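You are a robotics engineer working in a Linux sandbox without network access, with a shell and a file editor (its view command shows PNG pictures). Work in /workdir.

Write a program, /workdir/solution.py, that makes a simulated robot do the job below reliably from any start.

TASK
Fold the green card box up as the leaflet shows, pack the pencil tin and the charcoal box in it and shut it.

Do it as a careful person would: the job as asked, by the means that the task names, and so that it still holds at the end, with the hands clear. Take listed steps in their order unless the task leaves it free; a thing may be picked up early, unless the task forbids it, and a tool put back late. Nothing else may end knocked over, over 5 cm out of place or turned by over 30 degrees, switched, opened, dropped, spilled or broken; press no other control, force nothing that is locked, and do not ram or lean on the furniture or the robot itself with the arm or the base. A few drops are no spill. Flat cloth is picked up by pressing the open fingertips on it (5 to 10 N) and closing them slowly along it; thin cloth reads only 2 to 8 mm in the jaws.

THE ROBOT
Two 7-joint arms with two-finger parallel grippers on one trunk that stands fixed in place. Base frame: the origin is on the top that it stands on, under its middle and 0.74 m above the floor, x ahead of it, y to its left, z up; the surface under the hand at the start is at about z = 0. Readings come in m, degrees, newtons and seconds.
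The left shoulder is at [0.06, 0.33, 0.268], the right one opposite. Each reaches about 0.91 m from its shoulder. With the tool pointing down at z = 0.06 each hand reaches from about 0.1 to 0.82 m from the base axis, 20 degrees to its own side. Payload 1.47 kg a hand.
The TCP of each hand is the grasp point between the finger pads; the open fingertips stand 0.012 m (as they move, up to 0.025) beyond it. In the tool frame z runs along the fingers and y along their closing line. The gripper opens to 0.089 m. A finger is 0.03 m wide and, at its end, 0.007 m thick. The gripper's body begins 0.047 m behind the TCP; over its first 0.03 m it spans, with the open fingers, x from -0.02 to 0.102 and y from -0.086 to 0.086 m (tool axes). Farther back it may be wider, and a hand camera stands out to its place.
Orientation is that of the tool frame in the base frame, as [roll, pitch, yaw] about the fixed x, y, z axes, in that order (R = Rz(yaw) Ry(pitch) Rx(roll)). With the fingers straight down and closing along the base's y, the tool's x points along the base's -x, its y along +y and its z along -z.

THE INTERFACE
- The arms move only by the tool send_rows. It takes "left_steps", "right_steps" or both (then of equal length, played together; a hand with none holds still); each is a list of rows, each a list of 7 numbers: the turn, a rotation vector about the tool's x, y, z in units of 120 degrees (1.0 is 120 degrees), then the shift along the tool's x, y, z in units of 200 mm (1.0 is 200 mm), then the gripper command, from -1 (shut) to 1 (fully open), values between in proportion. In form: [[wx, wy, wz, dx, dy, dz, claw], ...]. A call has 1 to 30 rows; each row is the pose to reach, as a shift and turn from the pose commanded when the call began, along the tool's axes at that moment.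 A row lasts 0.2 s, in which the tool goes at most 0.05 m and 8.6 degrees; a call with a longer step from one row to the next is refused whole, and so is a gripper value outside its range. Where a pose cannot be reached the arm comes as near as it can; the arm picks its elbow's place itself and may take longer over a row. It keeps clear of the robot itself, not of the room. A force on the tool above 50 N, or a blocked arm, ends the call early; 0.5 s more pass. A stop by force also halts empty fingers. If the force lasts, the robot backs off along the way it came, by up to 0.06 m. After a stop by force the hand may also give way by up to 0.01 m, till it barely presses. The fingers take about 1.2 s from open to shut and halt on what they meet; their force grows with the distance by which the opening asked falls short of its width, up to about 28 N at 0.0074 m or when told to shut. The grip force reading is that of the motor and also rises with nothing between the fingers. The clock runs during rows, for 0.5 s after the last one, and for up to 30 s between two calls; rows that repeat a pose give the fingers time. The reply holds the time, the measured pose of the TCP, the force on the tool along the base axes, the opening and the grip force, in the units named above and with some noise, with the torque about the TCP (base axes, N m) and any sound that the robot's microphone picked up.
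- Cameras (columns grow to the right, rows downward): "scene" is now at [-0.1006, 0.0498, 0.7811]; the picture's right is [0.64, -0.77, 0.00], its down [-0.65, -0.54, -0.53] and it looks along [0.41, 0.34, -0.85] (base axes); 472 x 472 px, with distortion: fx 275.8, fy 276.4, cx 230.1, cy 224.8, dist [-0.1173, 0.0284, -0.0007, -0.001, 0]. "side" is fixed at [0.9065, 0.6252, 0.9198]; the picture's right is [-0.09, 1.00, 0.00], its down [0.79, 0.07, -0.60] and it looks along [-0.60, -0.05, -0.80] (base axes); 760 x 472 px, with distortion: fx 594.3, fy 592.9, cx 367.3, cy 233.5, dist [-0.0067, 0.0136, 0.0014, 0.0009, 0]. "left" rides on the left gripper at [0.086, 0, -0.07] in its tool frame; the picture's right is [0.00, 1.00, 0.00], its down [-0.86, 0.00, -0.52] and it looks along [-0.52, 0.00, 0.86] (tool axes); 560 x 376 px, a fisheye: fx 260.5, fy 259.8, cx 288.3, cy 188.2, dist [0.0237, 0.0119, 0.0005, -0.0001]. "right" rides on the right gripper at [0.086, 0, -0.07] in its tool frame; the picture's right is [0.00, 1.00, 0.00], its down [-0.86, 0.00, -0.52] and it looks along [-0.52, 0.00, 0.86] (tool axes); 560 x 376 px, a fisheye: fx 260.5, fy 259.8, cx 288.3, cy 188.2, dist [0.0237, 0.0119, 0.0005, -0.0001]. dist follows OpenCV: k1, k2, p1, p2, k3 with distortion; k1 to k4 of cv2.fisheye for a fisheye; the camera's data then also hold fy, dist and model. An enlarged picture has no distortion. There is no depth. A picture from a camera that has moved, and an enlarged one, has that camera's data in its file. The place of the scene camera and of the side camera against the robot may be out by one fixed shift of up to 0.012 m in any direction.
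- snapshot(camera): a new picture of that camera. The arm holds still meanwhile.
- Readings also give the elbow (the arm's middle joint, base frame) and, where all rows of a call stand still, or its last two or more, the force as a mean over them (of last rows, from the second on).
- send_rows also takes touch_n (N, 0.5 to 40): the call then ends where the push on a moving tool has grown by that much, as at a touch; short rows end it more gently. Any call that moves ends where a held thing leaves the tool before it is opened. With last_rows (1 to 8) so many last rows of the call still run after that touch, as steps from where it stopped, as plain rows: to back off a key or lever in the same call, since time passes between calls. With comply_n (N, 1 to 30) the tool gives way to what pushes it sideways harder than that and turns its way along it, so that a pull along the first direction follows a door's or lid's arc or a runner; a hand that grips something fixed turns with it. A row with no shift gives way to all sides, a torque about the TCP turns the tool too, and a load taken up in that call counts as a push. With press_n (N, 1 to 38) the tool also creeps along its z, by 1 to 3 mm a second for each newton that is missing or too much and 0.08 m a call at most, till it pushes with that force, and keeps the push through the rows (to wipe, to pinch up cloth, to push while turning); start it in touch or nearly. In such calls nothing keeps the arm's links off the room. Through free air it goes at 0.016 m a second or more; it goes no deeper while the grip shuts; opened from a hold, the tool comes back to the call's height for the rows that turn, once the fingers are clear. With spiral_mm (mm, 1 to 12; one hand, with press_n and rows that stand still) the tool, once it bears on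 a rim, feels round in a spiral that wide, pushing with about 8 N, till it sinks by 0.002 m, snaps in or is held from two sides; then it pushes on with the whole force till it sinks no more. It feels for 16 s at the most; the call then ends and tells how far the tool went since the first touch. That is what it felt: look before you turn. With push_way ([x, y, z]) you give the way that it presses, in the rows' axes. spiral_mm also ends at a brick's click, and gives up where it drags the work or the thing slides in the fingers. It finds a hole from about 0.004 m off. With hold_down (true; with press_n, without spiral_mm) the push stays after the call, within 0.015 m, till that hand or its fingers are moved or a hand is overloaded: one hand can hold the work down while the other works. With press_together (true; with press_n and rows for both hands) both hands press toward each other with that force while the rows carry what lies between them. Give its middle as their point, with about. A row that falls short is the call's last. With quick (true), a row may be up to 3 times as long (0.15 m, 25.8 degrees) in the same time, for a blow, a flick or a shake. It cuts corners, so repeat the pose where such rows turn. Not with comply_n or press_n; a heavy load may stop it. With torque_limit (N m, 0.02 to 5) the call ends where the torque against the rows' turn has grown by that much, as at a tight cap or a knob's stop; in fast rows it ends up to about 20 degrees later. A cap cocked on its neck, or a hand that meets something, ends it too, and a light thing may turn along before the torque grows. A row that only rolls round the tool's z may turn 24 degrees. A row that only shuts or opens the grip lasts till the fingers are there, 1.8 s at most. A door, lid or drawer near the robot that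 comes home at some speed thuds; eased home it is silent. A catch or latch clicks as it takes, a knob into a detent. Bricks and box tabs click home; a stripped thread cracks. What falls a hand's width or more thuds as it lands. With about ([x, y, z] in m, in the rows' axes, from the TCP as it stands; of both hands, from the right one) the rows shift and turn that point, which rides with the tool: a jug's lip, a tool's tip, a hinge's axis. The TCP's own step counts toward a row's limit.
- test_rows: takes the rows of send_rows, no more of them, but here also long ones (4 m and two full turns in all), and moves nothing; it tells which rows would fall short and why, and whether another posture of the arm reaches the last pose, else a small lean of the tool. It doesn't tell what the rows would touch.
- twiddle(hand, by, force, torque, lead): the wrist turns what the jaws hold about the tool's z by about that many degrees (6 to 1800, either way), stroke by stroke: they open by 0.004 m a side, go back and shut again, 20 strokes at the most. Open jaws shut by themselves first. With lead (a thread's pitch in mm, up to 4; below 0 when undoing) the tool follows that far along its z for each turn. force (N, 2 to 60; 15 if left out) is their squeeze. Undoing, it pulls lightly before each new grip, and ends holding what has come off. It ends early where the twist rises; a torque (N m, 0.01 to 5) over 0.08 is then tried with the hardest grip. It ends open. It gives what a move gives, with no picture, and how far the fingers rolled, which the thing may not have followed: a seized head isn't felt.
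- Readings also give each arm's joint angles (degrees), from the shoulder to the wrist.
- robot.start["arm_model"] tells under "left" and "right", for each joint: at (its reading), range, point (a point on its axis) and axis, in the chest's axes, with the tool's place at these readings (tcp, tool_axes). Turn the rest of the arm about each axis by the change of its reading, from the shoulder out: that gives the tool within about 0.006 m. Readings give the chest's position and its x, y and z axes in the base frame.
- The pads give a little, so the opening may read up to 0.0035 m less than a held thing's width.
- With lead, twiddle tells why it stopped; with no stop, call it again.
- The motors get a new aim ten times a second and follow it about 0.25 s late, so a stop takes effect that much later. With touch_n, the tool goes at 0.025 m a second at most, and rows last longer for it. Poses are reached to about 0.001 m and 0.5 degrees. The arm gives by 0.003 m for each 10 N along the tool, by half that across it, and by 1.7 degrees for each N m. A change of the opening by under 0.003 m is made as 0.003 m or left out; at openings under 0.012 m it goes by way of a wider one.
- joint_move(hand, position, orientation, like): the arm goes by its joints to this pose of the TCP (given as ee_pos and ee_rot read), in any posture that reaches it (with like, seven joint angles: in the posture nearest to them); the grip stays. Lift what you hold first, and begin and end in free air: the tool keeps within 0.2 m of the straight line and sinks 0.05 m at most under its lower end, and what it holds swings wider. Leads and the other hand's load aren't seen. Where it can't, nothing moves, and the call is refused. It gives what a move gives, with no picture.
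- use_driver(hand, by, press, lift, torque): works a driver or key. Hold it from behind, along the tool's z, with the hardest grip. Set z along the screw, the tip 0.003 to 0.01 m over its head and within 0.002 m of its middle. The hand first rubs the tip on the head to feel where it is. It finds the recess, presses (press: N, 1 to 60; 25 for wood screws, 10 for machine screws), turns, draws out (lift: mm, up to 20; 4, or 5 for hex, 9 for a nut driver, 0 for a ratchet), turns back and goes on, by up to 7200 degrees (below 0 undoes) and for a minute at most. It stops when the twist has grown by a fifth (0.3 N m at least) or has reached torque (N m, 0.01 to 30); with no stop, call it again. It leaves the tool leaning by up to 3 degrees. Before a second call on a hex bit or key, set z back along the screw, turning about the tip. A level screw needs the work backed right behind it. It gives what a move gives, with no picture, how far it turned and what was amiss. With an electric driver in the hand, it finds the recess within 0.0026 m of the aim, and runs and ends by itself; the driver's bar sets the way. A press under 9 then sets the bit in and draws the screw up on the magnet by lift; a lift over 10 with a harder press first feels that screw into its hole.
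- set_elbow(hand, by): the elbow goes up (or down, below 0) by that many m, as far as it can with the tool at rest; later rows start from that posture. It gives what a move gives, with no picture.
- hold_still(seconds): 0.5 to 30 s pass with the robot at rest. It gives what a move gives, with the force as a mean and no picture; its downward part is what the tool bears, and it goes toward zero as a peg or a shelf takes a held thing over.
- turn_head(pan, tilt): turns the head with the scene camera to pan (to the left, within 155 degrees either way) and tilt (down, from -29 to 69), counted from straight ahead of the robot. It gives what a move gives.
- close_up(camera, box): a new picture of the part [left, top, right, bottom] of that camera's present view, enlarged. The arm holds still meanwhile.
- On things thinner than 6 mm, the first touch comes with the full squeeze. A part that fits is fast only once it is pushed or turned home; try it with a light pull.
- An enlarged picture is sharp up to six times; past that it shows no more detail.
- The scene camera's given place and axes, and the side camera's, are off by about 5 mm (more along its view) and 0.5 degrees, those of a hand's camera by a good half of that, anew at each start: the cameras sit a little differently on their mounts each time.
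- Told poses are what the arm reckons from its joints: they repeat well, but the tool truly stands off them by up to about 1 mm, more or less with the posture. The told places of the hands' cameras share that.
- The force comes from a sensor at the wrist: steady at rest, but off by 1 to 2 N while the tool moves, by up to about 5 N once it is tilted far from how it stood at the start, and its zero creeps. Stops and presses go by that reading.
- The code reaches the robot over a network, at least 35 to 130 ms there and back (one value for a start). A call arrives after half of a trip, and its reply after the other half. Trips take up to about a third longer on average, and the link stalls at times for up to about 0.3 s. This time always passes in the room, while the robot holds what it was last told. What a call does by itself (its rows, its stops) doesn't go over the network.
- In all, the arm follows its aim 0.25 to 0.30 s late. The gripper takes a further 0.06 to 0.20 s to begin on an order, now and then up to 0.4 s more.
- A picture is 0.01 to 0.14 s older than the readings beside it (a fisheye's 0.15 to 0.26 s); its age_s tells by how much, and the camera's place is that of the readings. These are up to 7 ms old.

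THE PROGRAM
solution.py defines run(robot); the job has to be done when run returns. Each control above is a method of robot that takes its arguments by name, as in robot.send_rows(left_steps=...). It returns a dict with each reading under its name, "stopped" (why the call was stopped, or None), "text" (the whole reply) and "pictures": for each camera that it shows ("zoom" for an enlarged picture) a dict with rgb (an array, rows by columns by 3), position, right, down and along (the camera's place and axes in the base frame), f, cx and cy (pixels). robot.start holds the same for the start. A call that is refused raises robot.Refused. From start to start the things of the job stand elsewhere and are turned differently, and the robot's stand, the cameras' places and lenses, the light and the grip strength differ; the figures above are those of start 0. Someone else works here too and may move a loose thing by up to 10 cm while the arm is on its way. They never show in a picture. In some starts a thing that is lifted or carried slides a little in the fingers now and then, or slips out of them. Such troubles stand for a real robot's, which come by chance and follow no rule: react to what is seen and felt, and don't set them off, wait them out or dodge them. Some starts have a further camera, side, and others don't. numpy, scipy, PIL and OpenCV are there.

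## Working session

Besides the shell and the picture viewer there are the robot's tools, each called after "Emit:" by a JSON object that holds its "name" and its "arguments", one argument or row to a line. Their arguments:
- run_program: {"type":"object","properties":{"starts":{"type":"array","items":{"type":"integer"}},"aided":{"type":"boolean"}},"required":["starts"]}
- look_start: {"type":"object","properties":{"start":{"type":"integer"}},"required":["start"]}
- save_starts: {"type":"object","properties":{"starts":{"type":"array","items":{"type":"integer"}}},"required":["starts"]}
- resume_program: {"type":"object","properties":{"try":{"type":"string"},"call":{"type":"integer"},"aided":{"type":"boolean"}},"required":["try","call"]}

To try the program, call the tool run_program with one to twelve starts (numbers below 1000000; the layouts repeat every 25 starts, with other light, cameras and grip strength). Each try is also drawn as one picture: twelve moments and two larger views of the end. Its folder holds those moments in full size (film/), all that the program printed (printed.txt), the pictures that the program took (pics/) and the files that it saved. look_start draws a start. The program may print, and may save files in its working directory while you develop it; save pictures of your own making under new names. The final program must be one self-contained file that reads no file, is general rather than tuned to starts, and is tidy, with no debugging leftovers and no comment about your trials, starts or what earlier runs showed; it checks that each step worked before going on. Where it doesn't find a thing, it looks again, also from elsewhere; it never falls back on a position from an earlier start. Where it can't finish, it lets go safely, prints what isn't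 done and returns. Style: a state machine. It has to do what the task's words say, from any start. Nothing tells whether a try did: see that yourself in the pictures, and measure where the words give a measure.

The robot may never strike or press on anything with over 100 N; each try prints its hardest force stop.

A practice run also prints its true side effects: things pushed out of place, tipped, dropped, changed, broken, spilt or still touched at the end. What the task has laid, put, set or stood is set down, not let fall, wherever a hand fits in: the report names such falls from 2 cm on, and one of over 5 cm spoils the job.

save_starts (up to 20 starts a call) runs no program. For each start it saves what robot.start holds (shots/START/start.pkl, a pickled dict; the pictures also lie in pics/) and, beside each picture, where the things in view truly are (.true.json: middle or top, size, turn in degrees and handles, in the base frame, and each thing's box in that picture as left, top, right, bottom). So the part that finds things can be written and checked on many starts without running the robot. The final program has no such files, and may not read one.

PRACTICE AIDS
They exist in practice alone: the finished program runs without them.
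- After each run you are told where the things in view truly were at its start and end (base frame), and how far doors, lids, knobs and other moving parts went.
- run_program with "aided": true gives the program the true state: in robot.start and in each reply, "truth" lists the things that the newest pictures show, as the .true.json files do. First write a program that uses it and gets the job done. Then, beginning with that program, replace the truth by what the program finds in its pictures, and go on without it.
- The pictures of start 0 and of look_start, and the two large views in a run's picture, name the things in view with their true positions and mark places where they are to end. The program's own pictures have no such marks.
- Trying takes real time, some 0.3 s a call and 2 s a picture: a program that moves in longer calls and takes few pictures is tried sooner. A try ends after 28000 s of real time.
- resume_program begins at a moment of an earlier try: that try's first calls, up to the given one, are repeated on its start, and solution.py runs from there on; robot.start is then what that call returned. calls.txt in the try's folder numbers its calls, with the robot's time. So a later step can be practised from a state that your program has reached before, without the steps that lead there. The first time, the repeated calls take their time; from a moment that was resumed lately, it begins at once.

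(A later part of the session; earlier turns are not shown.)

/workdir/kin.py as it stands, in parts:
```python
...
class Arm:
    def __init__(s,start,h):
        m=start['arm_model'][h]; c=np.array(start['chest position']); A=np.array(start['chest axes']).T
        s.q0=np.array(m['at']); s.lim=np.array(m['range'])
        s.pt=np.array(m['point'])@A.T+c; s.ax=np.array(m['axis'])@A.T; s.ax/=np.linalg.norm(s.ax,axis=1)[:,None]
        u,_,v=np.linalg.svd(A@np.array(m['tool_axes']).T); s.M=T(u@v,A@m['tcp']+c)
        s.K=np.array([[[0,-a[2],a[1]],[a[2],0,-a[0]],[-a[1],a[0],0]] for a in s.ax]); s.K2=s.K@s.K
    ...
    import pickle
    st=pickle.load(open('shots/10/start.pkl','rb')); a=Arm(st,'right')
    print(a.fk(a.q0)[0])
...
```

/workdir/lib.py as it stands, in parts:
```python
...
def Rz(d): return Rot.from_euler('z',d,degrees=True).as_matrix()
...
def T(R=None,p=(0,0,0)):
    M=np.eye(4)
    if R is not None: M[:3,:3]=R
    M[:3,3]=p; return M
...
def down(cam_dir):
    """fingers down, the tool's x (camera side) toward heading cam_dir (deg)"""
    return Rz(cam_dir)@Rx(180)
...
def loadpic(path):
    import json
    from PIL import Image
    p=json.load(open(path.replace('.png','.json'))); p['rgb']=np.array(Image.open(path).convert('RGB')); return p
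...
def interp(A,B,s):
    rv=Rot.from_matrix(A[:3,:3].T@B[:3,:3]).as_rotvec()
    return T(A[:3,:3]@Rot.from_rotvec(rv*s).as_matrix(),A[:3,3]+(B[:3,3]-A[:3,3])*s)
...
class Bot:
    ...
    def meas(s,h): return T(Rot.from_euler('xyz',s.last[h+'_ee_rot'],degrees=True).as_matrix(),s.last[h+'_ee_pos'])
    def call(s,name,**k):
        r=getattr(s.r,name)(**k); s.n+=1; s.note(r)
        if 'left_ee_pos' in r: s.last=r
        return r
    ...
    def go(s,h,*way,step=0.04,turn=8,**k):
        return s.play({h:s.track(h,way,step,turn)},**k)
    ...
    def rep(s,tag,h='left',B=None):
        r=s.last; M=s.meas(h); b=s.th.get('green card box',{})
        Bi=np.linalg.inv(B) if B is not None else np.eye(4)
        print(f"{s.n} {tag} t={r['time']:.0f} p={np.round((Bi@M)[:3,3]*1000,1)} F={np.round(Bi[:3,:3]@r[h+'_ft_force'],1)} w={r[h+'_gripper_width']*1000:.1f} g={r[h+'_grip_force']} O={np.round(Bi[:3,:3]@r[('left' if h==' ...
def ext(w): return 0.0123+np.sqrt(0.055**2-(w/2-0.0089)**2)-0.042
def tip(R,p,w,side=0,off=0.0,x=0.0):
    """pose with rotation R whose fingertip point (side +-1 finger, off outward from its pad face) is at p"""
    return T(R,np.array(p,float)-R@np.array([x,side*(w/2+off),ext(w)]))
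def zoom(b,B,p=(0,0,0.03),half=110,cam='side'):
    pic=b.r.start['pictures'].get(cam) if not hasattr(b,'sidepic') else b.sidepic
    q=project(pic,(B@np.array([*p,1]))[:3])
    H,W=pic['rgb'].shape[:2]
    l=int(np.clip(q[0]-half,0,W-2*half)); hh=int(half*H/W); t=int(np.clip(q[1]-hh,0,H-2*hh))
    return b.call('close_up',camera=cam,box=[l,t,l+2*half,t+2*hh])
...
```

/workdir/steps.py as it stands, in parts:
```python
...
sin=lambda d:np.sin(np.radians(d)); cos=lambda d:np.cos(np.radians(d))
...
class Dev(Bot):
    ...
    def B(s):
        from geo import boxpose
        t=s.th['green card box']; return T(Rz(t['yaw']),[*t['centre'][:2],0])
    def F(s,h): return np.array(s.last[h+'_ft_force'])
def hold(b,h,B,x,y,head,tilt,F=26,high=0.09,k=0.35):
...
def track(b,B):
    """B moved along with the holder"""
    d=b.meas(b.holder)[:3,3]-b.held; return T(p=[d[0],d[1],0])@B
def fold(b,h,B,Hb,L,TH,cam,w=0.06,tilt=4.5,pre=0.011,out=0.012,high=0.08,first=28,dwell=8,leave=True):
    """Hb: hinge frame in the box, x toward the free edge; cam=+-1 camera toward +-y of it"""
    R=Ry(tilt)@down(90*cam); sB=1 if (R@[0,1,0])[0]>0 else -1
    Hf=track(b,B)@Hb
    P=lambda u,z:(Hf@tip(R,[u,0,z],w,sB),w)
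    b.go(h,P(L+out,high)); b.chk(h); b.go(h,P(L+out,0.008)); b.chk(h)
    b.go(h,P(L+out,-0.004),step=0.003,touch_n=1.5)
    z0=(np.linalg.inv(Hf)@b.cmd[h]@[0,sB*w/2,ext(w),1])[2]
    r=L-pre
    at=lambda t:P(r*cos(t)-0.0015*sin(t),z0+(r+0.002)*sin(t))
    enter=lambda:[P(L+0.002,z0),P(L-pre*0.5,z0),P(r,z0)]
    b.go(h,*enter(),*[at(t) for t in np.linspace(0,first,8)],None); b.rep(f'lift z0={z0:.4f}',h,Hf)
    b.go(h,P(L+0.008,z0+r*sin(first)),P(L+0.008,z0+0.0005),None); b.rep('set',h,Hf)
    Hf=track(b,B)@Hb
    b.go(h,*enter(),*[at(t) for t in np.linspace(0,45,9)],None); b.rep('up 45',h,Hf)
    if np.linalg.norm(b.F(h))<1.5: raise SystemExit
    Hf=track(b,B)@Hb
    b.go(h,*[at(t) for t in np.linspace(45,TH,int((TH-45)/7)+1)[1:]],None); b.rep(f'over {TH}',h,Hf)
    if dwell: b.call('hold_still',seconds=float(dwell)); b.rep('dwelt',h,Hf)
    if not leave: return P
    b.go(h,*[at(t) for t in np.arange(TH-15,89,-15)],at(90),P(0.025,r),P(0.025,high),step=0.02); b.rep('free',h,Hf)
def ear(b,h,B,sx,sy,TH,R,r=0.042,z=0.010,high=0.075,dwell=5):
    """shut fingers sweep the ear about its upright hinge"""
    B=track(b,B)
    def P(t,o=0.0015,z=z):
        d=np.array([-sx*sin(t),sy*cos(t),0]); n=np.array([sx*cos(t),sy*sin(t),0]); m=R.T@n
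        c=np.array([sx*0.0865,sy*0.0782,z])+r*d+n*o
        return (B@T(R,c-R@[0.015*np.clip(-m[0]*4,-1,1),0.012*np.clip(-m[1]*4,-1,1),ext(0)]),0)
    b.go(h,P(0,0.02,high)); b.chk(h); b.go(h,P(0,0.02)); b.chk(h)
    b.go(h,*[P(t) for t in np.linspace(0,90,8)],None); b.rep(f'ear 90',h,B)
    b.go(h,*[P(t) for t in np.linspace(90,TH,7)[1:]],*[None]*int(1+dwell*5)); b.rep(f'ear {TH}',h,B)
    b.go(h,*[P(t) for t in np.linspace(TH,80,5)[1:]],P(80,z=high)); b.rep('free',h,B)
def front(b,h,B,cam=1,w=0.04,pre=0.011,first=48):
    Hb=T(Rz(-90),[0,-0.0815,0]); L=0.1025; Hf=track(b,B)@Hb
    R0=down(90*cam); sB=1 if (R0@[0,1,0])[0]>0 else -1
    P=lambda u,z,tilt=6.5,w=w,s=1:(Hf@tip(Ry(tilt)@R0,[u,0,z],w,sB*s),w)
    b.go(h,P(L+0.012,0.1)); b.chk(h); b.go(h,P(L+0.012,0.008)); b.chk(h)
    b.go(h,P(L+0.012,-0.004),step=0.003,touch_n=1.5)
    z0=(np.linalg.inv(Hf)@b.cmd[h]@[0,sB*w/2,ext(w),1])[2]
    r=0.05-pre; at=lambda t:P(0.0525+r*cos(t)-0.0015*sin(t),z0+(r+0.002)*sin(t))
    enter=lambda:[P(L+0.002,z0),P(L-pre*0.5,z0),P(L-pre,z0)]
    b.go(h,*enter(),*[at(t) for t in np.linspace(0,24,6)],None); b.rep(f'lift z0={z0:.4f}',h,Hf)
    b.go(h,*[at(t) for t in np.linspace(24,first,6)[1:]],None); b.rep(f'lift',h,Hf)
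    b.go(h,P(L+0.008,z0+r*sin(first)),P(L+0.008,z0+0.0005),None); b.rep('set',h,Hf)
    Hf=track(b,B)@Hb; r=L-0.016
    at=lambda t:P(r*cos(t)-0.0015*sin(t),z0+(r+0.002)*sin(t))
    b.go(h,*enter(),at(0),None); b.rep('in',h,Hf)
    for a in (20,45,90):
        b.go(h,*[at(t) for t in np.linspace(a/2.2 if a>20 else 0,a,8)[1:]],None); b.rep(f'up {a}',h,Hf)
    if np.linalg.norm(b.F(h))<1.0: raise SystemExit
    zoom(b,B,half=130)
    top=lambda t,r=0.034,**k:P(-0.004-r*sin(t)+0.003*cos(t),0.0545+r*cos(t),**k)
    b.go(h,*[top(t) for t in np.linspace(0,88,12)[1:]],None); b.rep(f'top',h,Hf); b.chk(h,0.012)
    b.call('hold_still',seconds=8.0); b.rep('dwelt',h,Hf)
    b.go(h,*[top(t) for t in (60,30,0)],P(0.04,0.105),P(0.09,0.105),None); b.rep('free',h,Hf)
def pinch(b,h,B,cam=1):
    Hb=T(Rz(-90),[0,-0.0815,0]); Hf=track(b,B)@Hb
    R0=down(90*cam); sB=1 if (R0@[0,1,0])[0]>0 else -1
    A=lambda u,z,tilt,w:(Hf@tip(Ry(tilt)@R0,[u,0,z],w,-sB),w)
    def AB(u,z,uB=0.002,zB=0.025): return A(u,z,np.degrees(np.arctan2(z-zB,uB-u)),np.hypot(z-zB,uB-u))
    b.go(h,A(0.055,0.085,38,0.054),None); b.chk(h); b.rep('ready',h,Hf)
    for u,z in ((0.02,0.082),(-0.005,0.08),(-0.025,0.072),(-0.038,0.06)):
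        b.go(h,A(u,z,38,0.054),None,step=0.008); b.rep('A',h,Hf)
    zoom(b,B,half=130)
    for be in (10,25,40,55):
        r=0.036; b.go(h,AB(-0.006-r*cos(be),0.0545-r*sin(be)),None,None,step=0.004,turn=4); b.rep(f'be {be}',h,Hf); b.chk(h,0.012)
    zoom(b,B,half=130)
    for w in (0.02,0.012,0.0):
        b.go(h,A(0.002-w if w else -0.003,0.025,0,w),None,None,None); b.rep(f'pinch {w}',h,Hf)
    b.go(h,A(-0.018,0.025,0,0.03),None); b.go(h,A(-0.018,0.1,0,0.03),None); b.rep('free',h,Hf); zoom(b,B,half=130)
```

View /tmp/a.png

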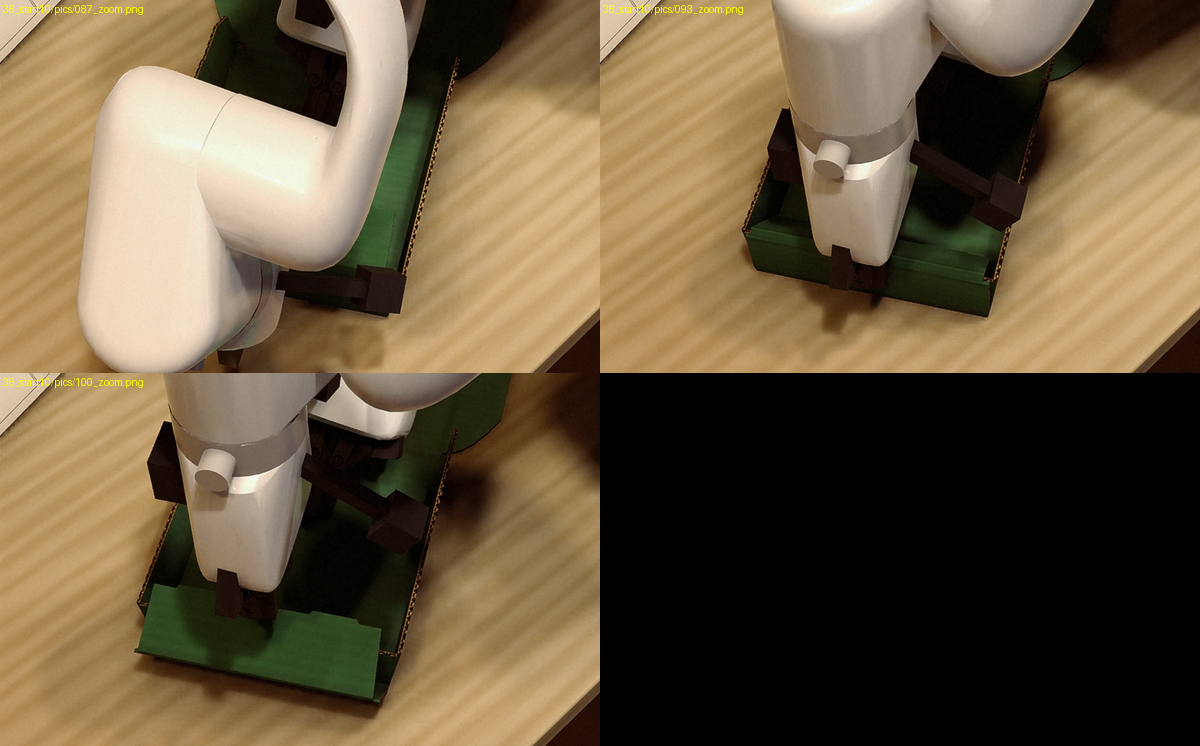

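```bash
cd /workdir; python3 - <<'E'
s=open('steps.py').read()
a=s.index("    for a in (20,45,90):"); e=s.index("def pinch")
s=s[:a]+'''    b.go(h,*[at(t) for t in np.linspace(0,45,12)[1:]],None); b.rep(f'up 45',h,Hf)
    if np.linalg.norm(b.F(h))<1.0: raise SystemExit
    b.go(h,P(0.03,0.07),P(0,0.071),None,step=0.01); b.rep(f'up 90',h,Hf)
    top=lambda t,r=0.021,d=0.0:P(-0.002-r*sin(t)+(0.002-d)*cos(t),0.0507+r*cos(t)+(0.002-d)*sin(t),2)
    for a in (25,50,75):
        b.go(h,*[top(t,d=0.007) for t in np.linspace(a-25,a,5)[1:]],None); b.rep(f'top',h,Hf); b.chk(h,0.012)
    b.call('hold_still',seconds=8.0); b.rep('dwelt',h,Hf)
    b.go(h,*[top(t) for t in (60,30,0)],P(0.04,0.085),P(0.08,0.085),None); b.rep('free',h,Hf)
'''+s[e:]
s=s.replace("r=L-0.016","r=L-0.013")
open('steps.py','w').write(s)
E
grep -n "" runs/038_start10/calls.txt | sed -n 38,50p | cut -c1-120
cat > solution.py <<'E'
import sys; sys.path.insert(0,'/workdir')
from steps import *
def run(robot):
    b=Dev(robot); h='left'; b.sidepic=loadpic('/workdir/shots/10/pics/000_side.png')
    b.holder='right'; b.held=b.meas('right')[:3,3]; B=b.B()
    front(b,h,B); pinch(b,h,B)
E
```

```text
38:38 97.2 s send_rows
39:39 99.0 s send_rows
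40:40 101.0 s send_rows
41:41 103.2 s send_rows
42:42 105.0 s send_rows
43:43 107.7 s send_rows
44:44 111.3 s send_rows
45:45 114.0 s send_rows
46:46 115.3 s send_rows
47:47 116.8 s send_rows
48:48 119.4 s send_rows
49:49 121.2 s send_rows
50:50 122.4 s send_rows
```

Emit:
{"name": "resume_program", "arguments": {
  "try": "038_start10",
  "call": 43,
  "aided": true
}}

```text
start 10: the program ran to its end; ended at 169 s after 32 calls; force stops 0; side effects: kit box is still touched; picture: runs/039_start10/film.png
truly, at the start (base frame, m): green card box middle [0.368, 0.472, 0.002], turned 168.0 degrees; pencil tin middle [0.614, 0.692, 0.009], turned -17.0 degrees; green card box inside top [0.368, 0.47, 0.003], turned 168.0 degrees; charcoal box middle [0.121, 0.204, 0.009], turned -1.0 degrees; green card box lid flap middle [0.303, 0.175, 0.002], turned to 0.0 degrees (shut 90.0, open 0.0); green card box left lid wing middle [0.422, 0.244, 0.002], turned to 0.0 degrees (shut 90.0, open 0.0); green card box front wall middle [0.391, 0.575, 0.002], turned to -0.0 degrees (shut 90.0, open 0.0); green card box wall top middle [0.397, 0.603, 0.002], turned to -0.0 degrees (shut 90.0, open 0.0); green card box right front ear middle [0.282, 0.6, 0.002], turned to -0.0 degrees (shut 90.0, open 0.0); green card box right side middle [0.259, 0.495, 0.002], turned to 0.0 degrees (shut 90.0, open 0.0); green card box inner wall middle [0.402, 0.629, 0.002], turned to 0.0 degrees (shut 90.0, open 0.0); green card box left front ear middle [0.499, 0.553, 0.002], turned to -0.0 degrees (shut 90.0, open 0.0); green card box left side middle [0.477, 0.448, 0.002], turned to 0.0 degrees (shut 90.0, open 0.0); green card box lid middle [0.324, 0.269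, 0.002], turned to 0.0 degrees (shut 90.0, open 0.0); green card box back wall middle [0.345, 0.368, 0.002], turned to -0.0 degrees (shut 90.0, open 0.0); green card box leaflet middle [0.694, 0.276, 0.133], turned -121.0 degrees
truly, at the end (base frame, m): green card box middle [0.367, 0.46, 0.001], turned 167.0 degrees; pencil tin middle [0.614, 0.692, 0.009], turned -17.0 degrees; green card box inside top [0.367, 0.458, 0.003], turned 167.0 degrees; charcoal box middle [0.121, 0.204, 0.009], turned -1.0 degrees; green card box back wall middle [0.344, 0.356, 0.002], turned to 0.5 degrees (shut 90.0, open 0.0); green card box inner wall middle [0.387, 0.546, 0.06], turned to 68.5 degrees (shut 90.0, open 0.0); green card box wall top middle [0.392, 0.567, 0.045], turned to 29.1 degrees (shut 90.0, open 0.0); green card box right back ear middle [0.255, 0.377, 0.026], turned to -0.8 degrees (shut 90.0, open 0.0); green card box left back ear middle [0.433, 0.336, 0.025], turned to -1.2 degrees (shut 90.0, open 0.0); green card box front wall middle [0.389, 0.553, 0.022], turned to 54.9 degrees (shut 90.0, open 0.0); green card box right side middle [0.279, 0.48, 0.026], turned to 81.0 degrees (shut 90.0, open 0.0); green card box left front ear middle [0.446, 0.523, 0.031], turned to 87.6 degrees (shut 90.0, open 0.0); green card box right front ear middle [0.325, 0.552, 0.03], turned to 85.0 degrees (shut 90.0, open 0.0); green card box left side middle [0.456, 0.439, 0.026], turned to 79.9 degrees (shut 90.0, open 0.0); green card box lid middle [0.321, 0.258, 0.002], turned to -0.5 degrees (shut 90.0, open 0.0); green card box right lid wing middle [0.222, 0.277, 0.002], turned to -0.0 degrees (shut 90.0, open 0.0)
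truly, parts that move: green card box lid flap turns from 90 (shut) to 0 (open) degrees: 0 at the start, 0 to 0 on the way, 0 at the end; green card box left lid wing turns from 90 (shut) to 0 (open) degrees: 0 at the start, 0 to 0 on the way, 0 at the end; green card box front wall turns from 90 (shut) to 0 (open) degrees: -0 at the start, -0.1 to 95.6 on the way, 54.9 at the end; green card box wall top turns from 90 (shut) to 0 (open) degrees: -0 at the start, -0 to 57.4 on the way, 29.1 at the end; green card box right front ear turns from 90 (shut) to 0 (open) degrees: -0 at the start, -0 to 124.9 on the way, 85 at the end; green card box right side turns from 90 (shut) to 0 (open) degrees: 0 at the start, 0 to 87.6 on the way, 81 at the end; green card box inner wall turns from 90 (shut) to 0 (open) degrees: 0 at the start, 0 to 121.7 on the way, 68.5 at the end; green card box left front ear turns from 90 (shut) to 0 (open) degrees: -0 at the start, -0 to 117.3 on the way, 87.6 at the end
95 IW=23 LFE=110 LS=76 RFE=119 RS=78 WT=29  
13 top t=135 p=[-38.3  -0.8  82.5] F=[ 5.7  5.4 13.2] w=40.9 g=3.9 O=[-5  1 28] box=[367, 459, 1],167.0,0 | FW=96 IW=23 LFE=114 LS=76 RFE=125 RS=78 WT=43  
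14 dwelt t=143 p=[-39.5  -1.   81.1] F=[ 4.   3.7 11.6] w=40.5 g=2.9 O=[-5  1 28] box=[367, 459, 1],167.0,0 | FW=95 IW=21 LFE=117 LS=78 RFE=119 RS=77 WT=50  
15 free t=145 p=[ 62.7  -1.1 111.5] F=[-0.1  0.2 -0.2] w=38.8 g=0.0 O=[-5  1 28] box=[367, 459, 1],167.0,0 | FW=48 IW=9 LFE=88 LS=77 RFE=85 RS=77 WT=24  
16 ready t=147 p=[89.7 -0.6 85.9] F=[-0.1 -0.2 -0.3] w=54.0 g=0.1 O=[-5  1 28] box=[367, 459, 1],167.0,0 | FW=43 IW=9 LFE=88 LS=77 RFE=85 RS=77 WT=23  
17 A t=149 p=[54.5 -0.3 83.1] F=[0.  0.3 0.3] w=54.0 g=0.1 O=[-4  1 28] box=[367, 459, 1],167.0,0 | FW=64 IW=11 LFE=88 LS=77 RFE=85 RS=77 WT=29  
18 A t=150 p=[30.2 -0.5 81.5] F=[0.6 0.5 0.5] w=54.0 g=0.0 O=[-4  1 28] box=[367, 459, 1],167.0,0 | FW=80 IW=11 LFE=88 LS=77 RFE=87 RS=77 WT=30  
19 A t=152 p=[10.2 -0.4 74.2] F=[1.9 0.  1.7] w=54.0 g=0.1 O=[-4  1 28] box=[367, 459, 1],167.0,0 | FW=92 IW=16 LFE=98 LS=78 RFE=98 RS=78 WT=34  
20 A t=153 p=[-1.6 -0.2 64.4] F=[2.3 0.4 7.5] w=55.7 g=2.5 O=[-4  1 28] box=[367, 459, 1],167.0,0 | FW=92 IW=45 LFE=97 LS=79 RFE=98 RS=79 WT=31  
22 be 10 t=155 p=[-8.4 -0.5 61.6] F=[-0.6  2.5 12.4] w=52.1 g=5.1 O=[-4  1 28] box=[367, 459, 1],167.0,0 | FW=91 IW=64 LFE=96 LS=80 RFE=96 RS=80 WT=30  
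23 be 25 t=156 p=[-10.4  -0.6  58.6] F=[-0.1  1.3  9.3] w=45.2 g=3.5 O=[-4  1 28] box=[367, 459, 1],167.0,0 | FW=91 IW=82 LFE=93 LS=82 RFE=93 RS=82 WT=32  
24 be 40 t=158 p=[-10.5  -0.7  57.6] F=[-0.5  4.1 14.3] w=38.8 g=6.2 O=[-4  1 27] box=[367, 459, 1],167.0,0 | FW=88 IW=95 LFE=89 LS=84 RFE=89 RS=84 WT=34  
25 be 55 t=160 p=[-11.2  -1.1  54.4] F=[-0.7  3.1 12.4] w=31.2 g=4.5 O=[-4  1 28] box=[367, 459, 1],167.0,0 | FW=89 IW=104 LFE=89 LS=85 RFE=89 RS=85 WT=42  
27 pinch 0.02 t=163 p=[-9.4 -0.6 51. ] F=[-0.3 -0.1  3.4] w=23.9 g=1.7 O=[-4  1 28] box=[367, 459, 1],167.0,0 | FW=89 IW=106 LFE=90 LS=86 RFE=90 RS=86 WT=44  
28 pinch 0.012 t=164 p=[-4.8 -0.6 50.5] F=[-0.8 -0.1  2.2] w=14.4 g=9.2 O=[-4  1 28] box=[367, 460, 1],167.0,0 | FW=90 IW=119 LFE=90 LS=87 RFE=90 RS=87 WT=48  
29 pinch 0.0 t=166 p=[-2.6 -0.6 50. ] F=[1.5 0.  0.1] w=9.1 g=24.8 O=[-3  1 28] box=[367, 460, 1],167.0,0 | FW=91 IW=122 LFE=90 LS=88 RFE=90 RS=88 WT=57  
31 free t=169 p=[ -2.6  -0.2 125.6] F=[-0.   0.1  0.1] w=29.6 g=0.0 O=[-3  1 27] box=[367, 460, 1],167.0,0 | FW=55 IW=68 LFE=88 LS=80 RFE=85 RS=81 WT=29
```

```bash
cd /workdir; python3 - <<'E'
s=open('steps.py').read()
s=s.replace("dwell=8,leave=True):","dwell=8,leave=True,goal=None,slide=0):")
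s=s.replace('''    P=lambda u,z:(Hf@tip(R,[u,0,z],w,sB),w)
    b.go(h,P(L+out,high))''','''    P=lambda u,z,v=0:(Hf@tip(R,[u,v,z],w,sB),w)
    b.go(h,P(L+out,high))''')
s=s.replace("at=lambda t:P(r*cos(t)-0.0015*sin(t),z0+(r+0.002)*sin(t))\n    enter=lambda:[P(L+0.002,z0),P(L-pre*0.5,z0),P(r,z0)]","at=lambda t:P(r*cos(t)-0.0015*sin(t),z0+(r+0.002)*sin(t),np.interp(t,[60,100],[0,slide]))\n    enter=lambda:[P(L+0.002,z0),P(L-pre*0.5,z0),P(r,z0)]")
s=s.replace('''    if dwell: b.call('hold_still',seconds=float(dwell)); b.rep('dwelt',h,Hf)
    if not leave''','''    def ang():
        q=np.linalg.inv(track(b,B)@Hb)@b.meas(h)@[0,sB*b.last[h+'_gripper_width']/2,ext(w),1]
        return np.degrees(np.arctan2(q[2]-z0-0.0015,q[0])-np.arcsin(0.0015/np.hypot(q[0],q[2])))
    for i in range(5):
        if not goal or ang()>goal-1: break
        TH+=min(8,1.5*(goal-ang())+1); b.go(h,at(TH),None,None); b.rep(f'more {TH:.0f} est {ang():.1f}',h,Hf)
    if dwell: b.call('hold_still',seconds=float(dwell)); b.rep(f'dwelt est {ang():.1f}',h,Hf)
    if not leave''')
s=s.replace("at(90),P(0.025,r),P(0.025,high)","at(90),P(0.012,r,slide),P(0.012,high,slide)")
open('steps.py','w').write(s)
E
cat > solution.py <<'E'
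import sys; sys.path.insert(0,'/workdir')
from steps import *
def run(robot):
    b=Dev(robot); h='left'; b.sidepic=loadpic('/workdir/shots/10/pics/000_side.png')
    B=b.B()
    hold(b,'right',B,0,0.058,-100,47)
    B=b.B()
    fold(b,h,B,T(Rz(180),[-0.0865,0.02,0]),0.0495,145,1,goal=144,slide=0.055)
    fold(b,h,B,T(Rz(0),[0.0865,0.02,0]),0.0495,145,-1,goal=144,slide=-0.055)
    ear(b,h,B,1,-1,152,down(180)); ear(b,h,B,-1,-1,152,down(180))
    zoom(b,B,half=160); print('CALL',b.n)
    front(b,h,B); print('CALL',b.n); pinch(b,h,B)
E
cat > pr.sh <<'E'
#!/bin/bash
# last run's printed.txt, short
d=$(ls -d /workdir/runs/* | tail -1); [ -n "$2" ] && d=$(ls -d /workdir/runs/$2*)
sed 's/O=[^|]*//' $d/printed.txt | grep -E "${1:-.}" | cut -c1-170
E
chmod +x pr.sh
```

```text
(no output)
```

Emit:
{"name": "resume_program", "arguments": {
  "try": "028_start10",
  "call": 4,
  "aided": true
}}

```text
start 10: the program ran to its end; ended at 113 s after 39 calls; force stops 0; side effects: kit box is still touched; picture: runs/040_start10/film.png
truly, at the start (base frame, m): green card box middle [0.368, 0.472, 0.002], turned 168.0 degrees; pencil tin middle [0.614, 0.692, 0.009], turned -17.0 degrees; green card box inside top [0.368, 0.47, 0.003], turned 168.0 degrees; charcoal box middle [0.121, 0.204, 0.009], turned -1.0 degrees; green card box lid flap middle [0.303, 0.175, 0.002], turned to 0.0 degrees (shut 90.0, open 0.0); green card box left lid wing middle [0.422, 0.244, 0.002], turned to 0.0 degrees (shut 90.0, open 0.0); green card box front wall middle [0.391, 0.575, 0.002], turned to -0.0 degrees (shut 90.0, open 0.0); green card box wall top middle [0.397, 0.603, 0.002], turned to -0.0 degrees (shut 90.0, open 0.0); green card box right front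 ear middle [0.282, 0.6, 0.002], turned to -0.0 degrees (shut 90.0, open 0.0); green card box right side middle [0.259, 0.495, 0.002], turned to 0.0 degrees (shut 90.0, open 0.0); green card box inner wall middle [0.402, 0.629, 0.002], turned to 0.0 degrees (shut 90.0, open 0.0); green card box left front ear middle [0.499, 0.553, 0.002], turned to -0.0 degrees (shut 90.0, open 0.0); green card box left side middle [0.477, 0.448, 0.002], turned to 0.0 degrees (shut 90.0, open 0.0); green card box lid middle [0.324, 0.269, 0.002], turned to 0.0 degrees (shut 90.0, open 0.0); green card box back wall middle [0.345, 0.368, 0.002], turned to -0.0 degrees (shut 90.0, open 0.0); green card box leaflet middle [0.694, 0.276, 0.133], turned -121.0 degrees
truly, at the end (base frame, m): green card box middle [0.373, 0.47, 0.001], turned 168.0 degrees; pencil tin middle [0.614, 0.692, 0.009], turned -17.0 degrees; green card box inside top [0.373, 0.468, 0.003], turned 168.0 degrees; charcoal box middle [0.121, 0.204, 0.009], turned -1.0 degrees; green card box back wall middle [0.35, 0.366, 0.002], turned to 0.4 degrees (shut 90.0, open 0.0); green card box right back ear middle [0.258, 0.388, 0.025], turned to -13.2 degrees (shut 90.0, open 0.0); green card box left back ear middle [0.445, 0.347, 0.024], turned to -12.6 degrees (shut 90.0, open 0.0); green card box right side middle [0.286, 0.489, 0.026], turned to 84.3 degrees (shut 90.0, open 0.0); green card box left side middle [0.462, 0.45, 0.026], turned to 79.4 degrees (shut 90.0, open 0.0); green card box inner wall middle [0.408, 0.628, 0.002], turned to -0.0 degrees (shut 90.0, open 0.0); green card box wall top middle [0.402, 0.601, 0.002], turned to -0.0 degrees (shut 90.0, open 0.0); green card box front wall middle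 [0.396, 0.574, 0.002], turned to 0.2 degrees (shut 90.0, open 0.0); green card box lid middle [0.329, 0.267, 0.002], turned to -0.4 degrees (shut 90.0, open 0.0); green card box left front ear middle [0.451, 0.536, 0.031], turned to 84.9 degrees (shut 90.0, open 0.0); green card box right front ear middle [0.332, 0.561, 0.029], turned to 86.5 degrees (shut 90.0, open 0.0); green card box right lid wing middle [0.23, 0.286, 0.002], turned to -0.0 degrees (shut 90.0, open 0.0)
truly, parts that move: green card box lid flap turns from 90 (shut) to 0 (open) degrees: 0 at the start, 0 to 0 on the way, 0 at the end; green card box left lid wing turns from 90 (shut) to 0 (open) degrees: 0 at the start, 0 to 0 on the way, -0 at the end; green card box front wall turns from 90 (shut) to 0 (open) degrees: -0 at the start, -0 to 0.5 on the way, 0.2 at the end; green card box wall top turns from 90 (shut) to 0 (open) degrees: -0 at the start, -0 to -0 on the way, -0 at the end; green card box right front ear turns from 90 (shut) to 0 (open) degrees: -0 at the start, -29 to 148.3 on the way, 86.5 at the end; green card box right side turns from 90 (shut) to 0 (open) degrees: 0 at the start, 0 to 147 on the way, 84.3 at the end; green card box inner wall turns from 90 (shut) to 0 (open) degrees: 0 at the start, 0 to 0 on the way, -0 at the end; green card box left front ear turns from 90 (shut) to 0 (open) degrees: -0 at the start, -27.9 to 145.5 on the way, 84.9 at the end
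 5.4 -4.9 11.3] w=61.6 g=4.6 O=[-2  0 27] box=[365, 473, 1],169.0,0 | LBE=-22 LFE=-22 LS=145  
13 dwelt est 145.8 t=42 p=[-60.6  56.1  44.7] F=[ 4.5 -3.3 10.1] w=61.2 g=3.9 O=[-2  1 27] box=[365, 473, 1],169.0,0 | LBE=-28 LFE=-28 LS=147  
14 free t=44 p=[-17.   55.1 103.3] F=[0.1 0.  0. ] w=59.7 g=0.1 O=[-2  1 27] box=[365, 473, 1],169.0,0 | LBE=-13 LFE=-13 LS=87  
18 lift z0=0.0004 t=52 p=[ 9.7  0.8 41.1] F=[11.9 -2.7  0.3] w=61.9 g=6.1 O=[-2  2 27] box=[371, 470, 1],168.0,0 | LBE=-13 LFE=-13 LS=87 RS=21  
19 set t=54 p=[30.8  0.4 24.3] F=[-0.3  0.3 -0.1] w=59.7 g=0.2 O=[-2  2 27] box=[371, 470, 1],168.0,0 | LBE=-13 LFE=-13 LS=87 RS=5  
20 up 45 t=58 p=[ 3.4  0.9 52.4] F=[13.5 -1.6  6.6] w=62.9 g=8.8 O=[-4  3 27] box=[373, 469, 1],168.0,0 | LBE=-13 LFE=-13 LS=87 RS=43  
21 over 145 t=61 p=[-58.7 -53.3  49.1] F=[5.5 4.3 9. ] w=61.6 g=4.5 O=[-5  1 27] box=[374, 470, 1],168.0,0 | LBE=-13 LFE=-13 LS=87 RBE=-10 RFE=-10 RS=140  
22 more 153 est 144.0 t=62 p=[-61.1 -53.3  46.3] F=[ 5.7  5.  13.5] w=61.6 g=5.6 O=[-5  1 26] box=[374, 470, 1],168.0,0 | LBE=-13 LFE=-13 LS=87 RBE=-23 RFE=-23 RS=145  
23 dwelt est 145.5 t=71 p=[-61.5 -53.6  45.5] F=[ 4.5  4.  11.1] w=61.6 g=4.3 O=[-5  0 26] box=[374, 470, 1],168.0,0 | LBE=-13 LFE=-13 LS=87 RBE=-29 RFE=-29 RS=147  
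24 free t=74 p=[-14.8 -54.6 103.9] F=[0.5 0.2 0.2] w=59.7 g=0.0 O=[-5  1 26] box=[374, 470, 1],168.0,0 | LBE=-13 LFE=-13 LS=87 RBE=-13 RFE=-13 RS=87  
27 ear 90 t=80 p=[ 45.2 -91.   34.4] F=[ 0.4 -0.4  0.3] w=0.0 g=22.1 O=[-4  0 26] box=[374, 470, 1],168.0,0 | LBE=-13 LFE=-13 LS=87 RBE=-13 RFE=93 RS=89  
29 ear 152 t=88 p=[ 50.9 -52.9  34. ] F=[-0.3 -0.2  0.6] w=0.0 g=22.6 O=[-4  1 26] box=[374, 470, 1],168.0,0 | LBE=-13 LFE=-13 LS=87 RBE=-13 RFE=148 RS=85  
30 free t=90 p=[ 56.5 -98.6  99.6] F=[0.1 0.2 0.4] w=0.0 g=22.3 O=[-4  1 26] box=[374, 470, 1],168.0,0 | LBE=-13 LFE=-13 LS=87 RBE=-13 RFE=86 RS=84  
33 ear 90 t=97 p=[-43.8 -90.4  35.5] F=[ 0.6 -1.1  0.5] w=0.0 g=22.4 O=[-4  2 27] box=[373, 470, 1],168.0,0 | LBE=-13 LFE=93 LS=90 RBE=-13 RFE=86 RS=84  
35 ear 152 t=104 p=[-49.5 -52.9  35.1] F=[0.7 0.2 0.3] w=0.0 g=22.4 O=[-4  1 27] box=[373, 470, 1],168.0,0 | LBE=-13 LFE=146 LS=84 RBE=-13 RFE=86 RS=84  
36 free t=106 p=[-54.8 -97.8  99.8] F=[0.5 0.1 0. ] w=0.0 g=22.7 O=[-4  1 27] box=[373, 470, 1],168.0,0 | LBE=-13 LFE=85 LS=79 RBE=-13 RFE=86 RS=84  
CALL 37
NOT REACHED left 0.0053 9.5 None [-105.0, 106.5, 115.7, 114.1, -88.6, 119.6, -175.2] [0.4102 0.6452 0.1263] [0.4106 0.6401 0.1246] [-0.3, 0.0, 0.2]
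```

```bash
cd /workdir; ./pr.sh | head -42
```

```text
3 hold t=16 p=[ 1.3 67.2 29.7] F=[ 0.4  0.7 27.2] w=0.0 g=21.4 |   
7 lift z0=0.0009 t=23 p=[11.1  1.  46. ] F=[10.3  0.6  0.4] w=61.6 g=5.1 | LS=28  
8 set t=24 p=[28.9 -0.  24.4] F=[ 0.  -0.5  0.2] w=59.7 g=0.1 | LS=8  
9 up 45 t=28 p=[ 1.1  0.1 54.7] F=[ 6.3 -0.6  1.1] w=60.8 g=2.8 | LS=51  
10 over 145 t=31 p=[-58.1  56.   51.2] F=[ 2.4 -3.1  7.8] w=60.4 g=2.5 | LBE=-4 LFE=-4 LS=137  
11 more 153 est 141.1 t=32 p=[-59.9  55.8  48. ] F=[ 4.  -3.8  9.6] w=61.2 g=4.1 | LBE=-14 LFE=-14 LS=142  
12 more 158 est 143.8 t=34 p=[-59.5  56.1  45.2] F=[ 5.4 -4.9 11.3] w=61.6 g=4.6 | LBE=-22 LFE=-22 LS=145  
13 dwelt est 145.8 t=42 p=[-60.6  56.1  44.7] F=[ 4.5 -3.3 10.1] w=61.2 g=3.9 | LBE=-28 LFE=-28 LS=147  
14 free t=44 p=[-17.   55.1 103.3] F=[0.1 0.  0. ] w=59.7 g=0.1 | LBE=-13 LFE=-13 LS=87  
18 lift z0=0.0004 t=52 p=[ 9.7  0.8 41.1] F=[11.9 -2.7  0.3] w=61.9 g=6.1 | LBE=-13 LFE=-13 LS=87 RS=21  
19 set t=54 p=[30.8  0.4 24.3] F=[-0.3  0.3 -0.1] w=59.7 g=0.2 | LBE=-13 LFE=-13 LS=87 RS=5  
20 up 45 t=58 p=[ 3.4  0.9 52.4] F=[13.5 -1.6  6.6] w=62.9 g=8.8 | LBE=-13 LFE=-13 LS=87 RS=43  
21 over 145 t=61 p=[-58.7 -53.3  49.1] F=[5.5 4.3 9. ] w=61.6 g=4.5 | LBE=-13 LFE=-13 LS=87 RBE=-10 RFE=-10 RS=140  
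22 more 153 est 144.0 t=62 p=[-61.1 -53.3  46.3] F=[ 5.7  5.  13.5] w=61.6 g=5.6 | LBE=-13 LFE=-13 LS=87 RBE=-23 RFE=-23 RS=145  
23 dwelt est 145.5 t=71 p=[-61.5 -53.6  45.5] F=[ 4.5  4.  11.1] w=61.6 g=4.3 | LBE=-13 LFE=-13 LS=87 RBE=-29 RFE=-29 RS=147  
24 free t=74 p=[-14.8 -54.6 103.9] F=[0.5 0.2 0.2] w=59.7 g=0.0 | LBE=-13 LFE=-13 LS=87 RBE=-13 RFE=-13 RS=87  
27 ear 90 t=80 p=[ 45.2 -91.   34.4] F=[ 0.4 -0.4  0.3] w=0.0 g=22.1 | LBE=-13 LFE=-13 LS=87 RBE=-13 RFE=93 RS=89  
29 ear 152 t=88 p=[ 50.9 -52.9  34. ] F=[-0.3 -0.2  0.6] w=0.0 g=22.6 | LBE=-13 LFE=-13 LS=87 RBE=-13 RFE=148 RS=85  
30 free t=90 p=[ 56.5 -98.6  99.6] F=[0.1 0.2 0.4] w=0.0 g=22.3 | LBE=-13 LFE=-13 LS=87 RBE=-13 RFE=86 RS=84  
33 ear 90 t=97 p=[-43.8 -90.4  35.5] F=[ 0.6 -1.1  0.5] w=0.0 g=22.4 | LBE=-13 LFE=93 LS=90 RBE=-13 RFE=86 RS=84  
35 ear 152 t=104 p=[-49.5 -52.9  35.1] F=[0.7 0.2 0.3] w=0.0 g=22.4 | LBE=-13 LFE=146 LS=84 RBE=-13 RFE=86 RS=84  
36 free t=106 p=[-54.8 -97.8  99.8] F=[0.5 0.1 0. ] w=0.0 g=22.7 | LBE=-13 LFE=85 LS=79 RBE=-13 RFE=86 RS=84  
CALL 37
NOT REACHED left 0.0053 9.5 None [-105.0, 106.5, 115.7, 114.1, -88.6, 119.6, -175.2] [0.4102 0.6452 0.1263] [0.4106 0.6401 0.1246] [-0.3, 0.0, 0.2]
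```

```bash
cd /workdir; python3 - <<'E'
import pickle
st=pickle.load(open('shots/10/start.pkl','rb')); print(st['arm_model']['left']['range'])
s=open('steps.py').read()
s=s.replace('''    b.go(h,*[P(t) for t in np.linspace(TH,80,5)[1:]],P(80,z=high)); b.rep('free',h,B)
''','''    b.go(h,*[P(t) for t in np.linspace(TH,70,5)[1:]],None); b.rep('back',h,B)
    b.go(h,P(70,z=high)); b.rep('free',h,B)
def nudge(b,h,B,sx,y,R,high=0.075):
    B=track(b,B); P=lambda x,z:(B@T(R,np.array([sx*(x+0.015),y,z])-R@[0,0,ext(0)]),0)
    b.go(h,P(0.11,high),P(0.11,0.035)); b.go(h,P(0.085,0.035),None,step=0.01); b.rep('nudge',h,B)
    b.go(h,P(0.11,0.035),P(0.11,high),step=0.02); b.rep('nudged',h,B)
''')
open('steps.py','w').write(s)
E
cat > solution.py <<'E'
import sys; sys.path.insert(0,'/workdir')
from steps import *
def run(robot):
    b=Dev(robot); h='left'; b.sidepic=loadpic('/workdir/shots/10/pics/000_side.png')
    b.holder='right'; b.held=b.meas('right')[:3,3]; B=b.B()
    for sx in (1,-1):
        ear(b,h,B,sx,-1,152,down(0)); nudge(b,h,B,sx,-0.05,down(0))
    print('CALL',b.n)
    front(b,h,B); print('CALL',b.n); pinch(b,h,B)
E
```

```text
[[-175.0, 175.0], [-116.0, 118.0], [-175.0, 175.0], [-3.0, 181.0], [-175.0, 175.0], [-95.0, 178.0], [-175.0, 175.0]]
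```

Emit:
{"name": "resume_program", "arguments": {
  "try": "040_start10",
  "call": 28,
  "aided": true
}}

```text
start 10: the program ran to its end; ended at 175 s after 52 calls; force stops 0; side effects: kit box is still touched; picture: runs/041_start10/film.png
truly, at the start (base frame, m): green card box middle [0.368, 0.472, 0.002], turned 168.0 degrees; pencil tin middle [0.614, 0.692, 0.009], turned -17.0 degrees; green card box inside top [0.368, 0.47, 0.003], turned 168.0 degrees; charcoal box middle [0.121, 0.204, 0.009], turned -1.0 degrees; green card box lid flap middle [0.303, 0.175, 0.002], turned to 0.0 degrees (shut 90.0, open 0.0); green card box left lid wing middle [0.422, 0.244, 0.002], turned to 0.0 degrees (shut 90.0, open 0.0); green card box front wall middle [0.391, 0.575, 0.002], turned to -0.0 degrees (shut 90.0, open 0.0); green card box wall top middle [0.397, 0.603, 0.002], turned to -0.0 degrees (shut 90.0, open 0.0); green card box right front ear middle [0.282, 0.6, 0.002], turned to -0.0 degrees (shut 90.0, open 0.0); green card box right side middle [0.259, 0.495, 0.002], turned to 0.0 degrees (shut 90.0, open 0.0); green card box inner wall middle [0.402, 0.629, 0.002], turned to 0.0 degrees (shut 90.0, open 0.0); green card box left front ear middle [0.499, 0.553, 0.002], turned to -0.0 degrees (shut 90.0, open 0.0); green card box left side middle [0.477, 0.448, 0.002], turned to 0.0 degrees (shut 90.0, open 0.0); green card box lid middle [0.324, 0.269, 0.002], turned to 0.0 degrees (shut 90.0, open 0.0); green card box back wall middle [0.345, 0.368, 0.002], turned to -0.0 degrees (shut 90.0, open 0.0); green card box leaflet middle [0.694, 0.276, 0.133], turned -121.0 degrees
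truly, at the end (base frame, m): green card box middle [0.372, 0.47, 0.001], turned 168.0 degrees; pencil tin middle [0.614, 0.692, 0.009], turned -17.0 degrees; green card box inside top [0.371, 0.468, 0.003], turned 168.0 degrees; charcoal box middle [0.121, 0.204, 0.009], turned -1.0 degrees; green card box back wall middle [0.349, 0.366, 0.002], turned to 0.4 degrees (shut 90.0, open 0.0); green card box inner wall middle [0.391, 0.558, 0.061], turned to 34.6 degrees (shut 90.0, open 0.0); green card box wall top middle [0.395, 0.578, 0.044], turned to 56.2 degrees (shut 90.0, open 0.0); green card box right back ear middle [0.258, 0.387, 0.026], turned to -13.2 degrees (shut 90.0, open 0.0); green card box left back ear middle [0.441, 0.347, 0.026], turned to -12.5 degrees (shut 90.0, open 0.0); green card box front wall middle [0.392, 0.564, 0.021], turned to 52.3 degrees (shut 90.0, open 0.0); green card box right side middle [0.286, 0.489, 0.026], turned to 87.4 degrees (shut 90.0, open 0.0); green card box left side middle [0.457, 0.451, 0.026], turned to 87.4 degrees (shut 90.0, open 0.0); green card box right front ear middle [0.332, 0.561, 0.027], turned to 85.6 degrees (shut 90.0, open 0.0); green card box left front ear middle [0.446, 0.536, 0.027], turned to 85.4 degrees (shut 90.0, open 0.0); green card box lid middle [0.327, 0.267, 0.002], turned to -0.5 degrees (shut 90.0, open 0.0); green card box right lid wing middle [0.228, 0.286, 0.002], turned to -0.0 degrees (shut 90.0, open 0.0)
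truly, parts that move: green card box lid flap turns from 90 (shut) to 0 (open) degrees: 0 at the start, 0 to 0 on the way, 0 at the end; green card box left lid wing turns from 90 (shut) to 0 (open) degrees: 0 at the start, 0 to 0 on the way, -0 at the end; green card box front wall turns from 90 (shut) to 0 (open) degrees: -0 at the start, -0.1 to 90.6 on the way, 52.3 at the end; green card box wall top turns from 90 (shut) to 0 (open) degrees: -0 at the start, -0 to 97.6 on the way, 56.2 at the end; green card box right front ear turns from 90 (shut) to 0 (open) degrees: -0 at the start, -29 to 146.7 on the way, 85.6 at the end; green card box right side turns from 90 (shut) to 0 (open) degrees: 0 at the start, 0 to 147 on the way, 87.4 at the end; green card box inner wall turns from 90 (shut) to 0 (open) degrees: 0 at the start, 0 to 64 on the way, 34.6 at the end; green card box left front ear turns from 90 (shut) to 0 (open) degrees: -0 at the start, -27.9 to 146.4 on the way, 85.4 at the end
8 RBE=-13 RFE=94 RS=88 WT=75  
35 free t=151 p=[ 63.3   0.5 110.9] F=[-0.2 -0.   0.2] w=39.5 g=0.1 O=[-4 -2 27] box=[372, 469, 1],168.0,0 | FW=44 IW=3 LBE=-13 LFE=85 LS=87 RBE=-13 RFE=86 RS=87 WT=38  
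CALL 35
36 ready t=153 p=[89.1 -0.2 85.6] F=[-0.1  0.1 -0.1] w=54.0 g=0.0 O=[-4 -2 27] box=[372, 469, 1],168.0,0 | FW=42 IW=3 LBE=-13 LFE=85 LS=87 RBE=-13 RFE=86 RS=87 WT=38  
37 A t=154 p=[54.3 -0.7 83.2] F=[ 0.2 -0.1  0.4] w=54.0 g=0.0 O=[-4 -2 27] box=[372, 469, 1],168.0,0 | FW=59 IW=3 LBE=-13 LFE=86 LS=87 RBE=-13 RFE=86 RS=87 WT=44  
38 A t=156 p=[30.  -0.3 80.8] F=[0.5 0.1 0.3] w=54.0 g=0.1 O=[-4 -2 27] box=[372, 469, 1],168.0,0 | FW=73 IW=4 LBE=-13 LFE=88 LS=86 RBE=-13 RFE=88 RS=87 WT=50  
39 A t=158 p=[ 9.8 -0.6 73.2] F=[ 0.6 -0.2  0.4] w=54.0 g=0.1 O=[-4 -2 27] box=[372, 469, 1],168.0,0 | FW=85 IW=6 LBE=-13 LFE=89 LS=86 RBE=-13 RFE=89 RS=87 WT=56  
40 A t=159 p=[-2.5 -0.3 61.5] F=[2.1 0.8 1.9] w=54.0 g=0.0 O=[-4 -2 27] box=[372, 469, 1],168.0,0 | FW=91 IW=9 LBE=-13 LFE=94 LS=87 RBE=-13 RFE=94 RS=87 WT=67  
42 be 10 t=161 p=[-9.5 -0.8 58.2] F=[-0.  -1.4  2.6] w=48.5 g=0.6 O=[-4 -2 27] box=[372, 469, 1],168.0,0 | FW=90 IW=12 LBE=-13 LFE=94 LS=88 RBE=-13 RFE=94 RS=88 WT=81  
43 be 25 t=163 p=[-10.   -0.5  55. ] F=[1.1 0.1 2.2] w=42.8 g=2.5 O=[-4 -2 27] box=[372, 469, 1],168.0,0 | FW=88 IW=13 LBE=-13 LFE=91 LS=90 RBE=-13 RFE=91 RS=90 WT=97  
44 be 40 t=164 p=[-11.2  -0.6  53.1] F=[0.1 0.7 3.4] w=36.5 g=1.5 O=[-3 -2 27] box=[372, 469, 1],168.0,0 | FW=88 IW=26 LBE=-13 LFE=90 LS=90 RBE=-13 RFE=90 RS=90 WT=98  
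45 be 55 t=166 p=[-11.5  -0.5  51.2] F=[1.4 0.1 3.5] w=28.3 g=3.7 O=[-3 -2 27] box=[372, 469, 1],168.0,0 | FW=89 IW=44 LBE=-12 LFE=90 LS=90 RBE=-13 RFE=90 RS=90 WT=98  
47 pinch 0.02 t=168 p=[-8.  -0.3 51.2] F=[-0.5  1.4  2.9] w=21.7 g=5.3 O=[-4 -2 28] box=[372, 469, 1],168.0,0 | FW=89 IW=57 LBE=-12 LFE=90 LS=90 RBE=-13 RFE=90 RS=90 WT=97 stopped in row 4 (left hand): the held thing left the tool; the commanded pose is now the measured one 
48 pinch 0.012 t=170 p=[-6.3 -0.3 51.1] F=[-4.   0.9  4.3] w=18.4 g=16.5 O=[-3 -2 27] box=[372, 470, 1],168.0,0 | FW=89 IW=63 LBE=-12 LFE=90 LS=90 RBE=-13 RFE=90 RS=90 WT=96  
49 pinch 0.0 t=171 p=[-6.2 -0.3 51.1] F=[-7.1  1.2  7.3] w=18.1 g=27.8 O=[-3 -2 27] box=[372, 470, 1],168.0,0 | FW=89 IW=64 LBE=-12 LFE=90 LS=90 RBE=-13 RFE=90 RS=90 WT=96  
51 free t=174 p=[ -3.2   0.6 124.8] F=[-0.   0.1  0.2] w=29.6 g=0.1 O=[-2 -2 27] box=[372, 470, 1],168.0,0 | FW=52 IW=35 LBE=-12 LFE=85 LS=87 RBE=-13 RFE=86 RS=87 WT=56
```

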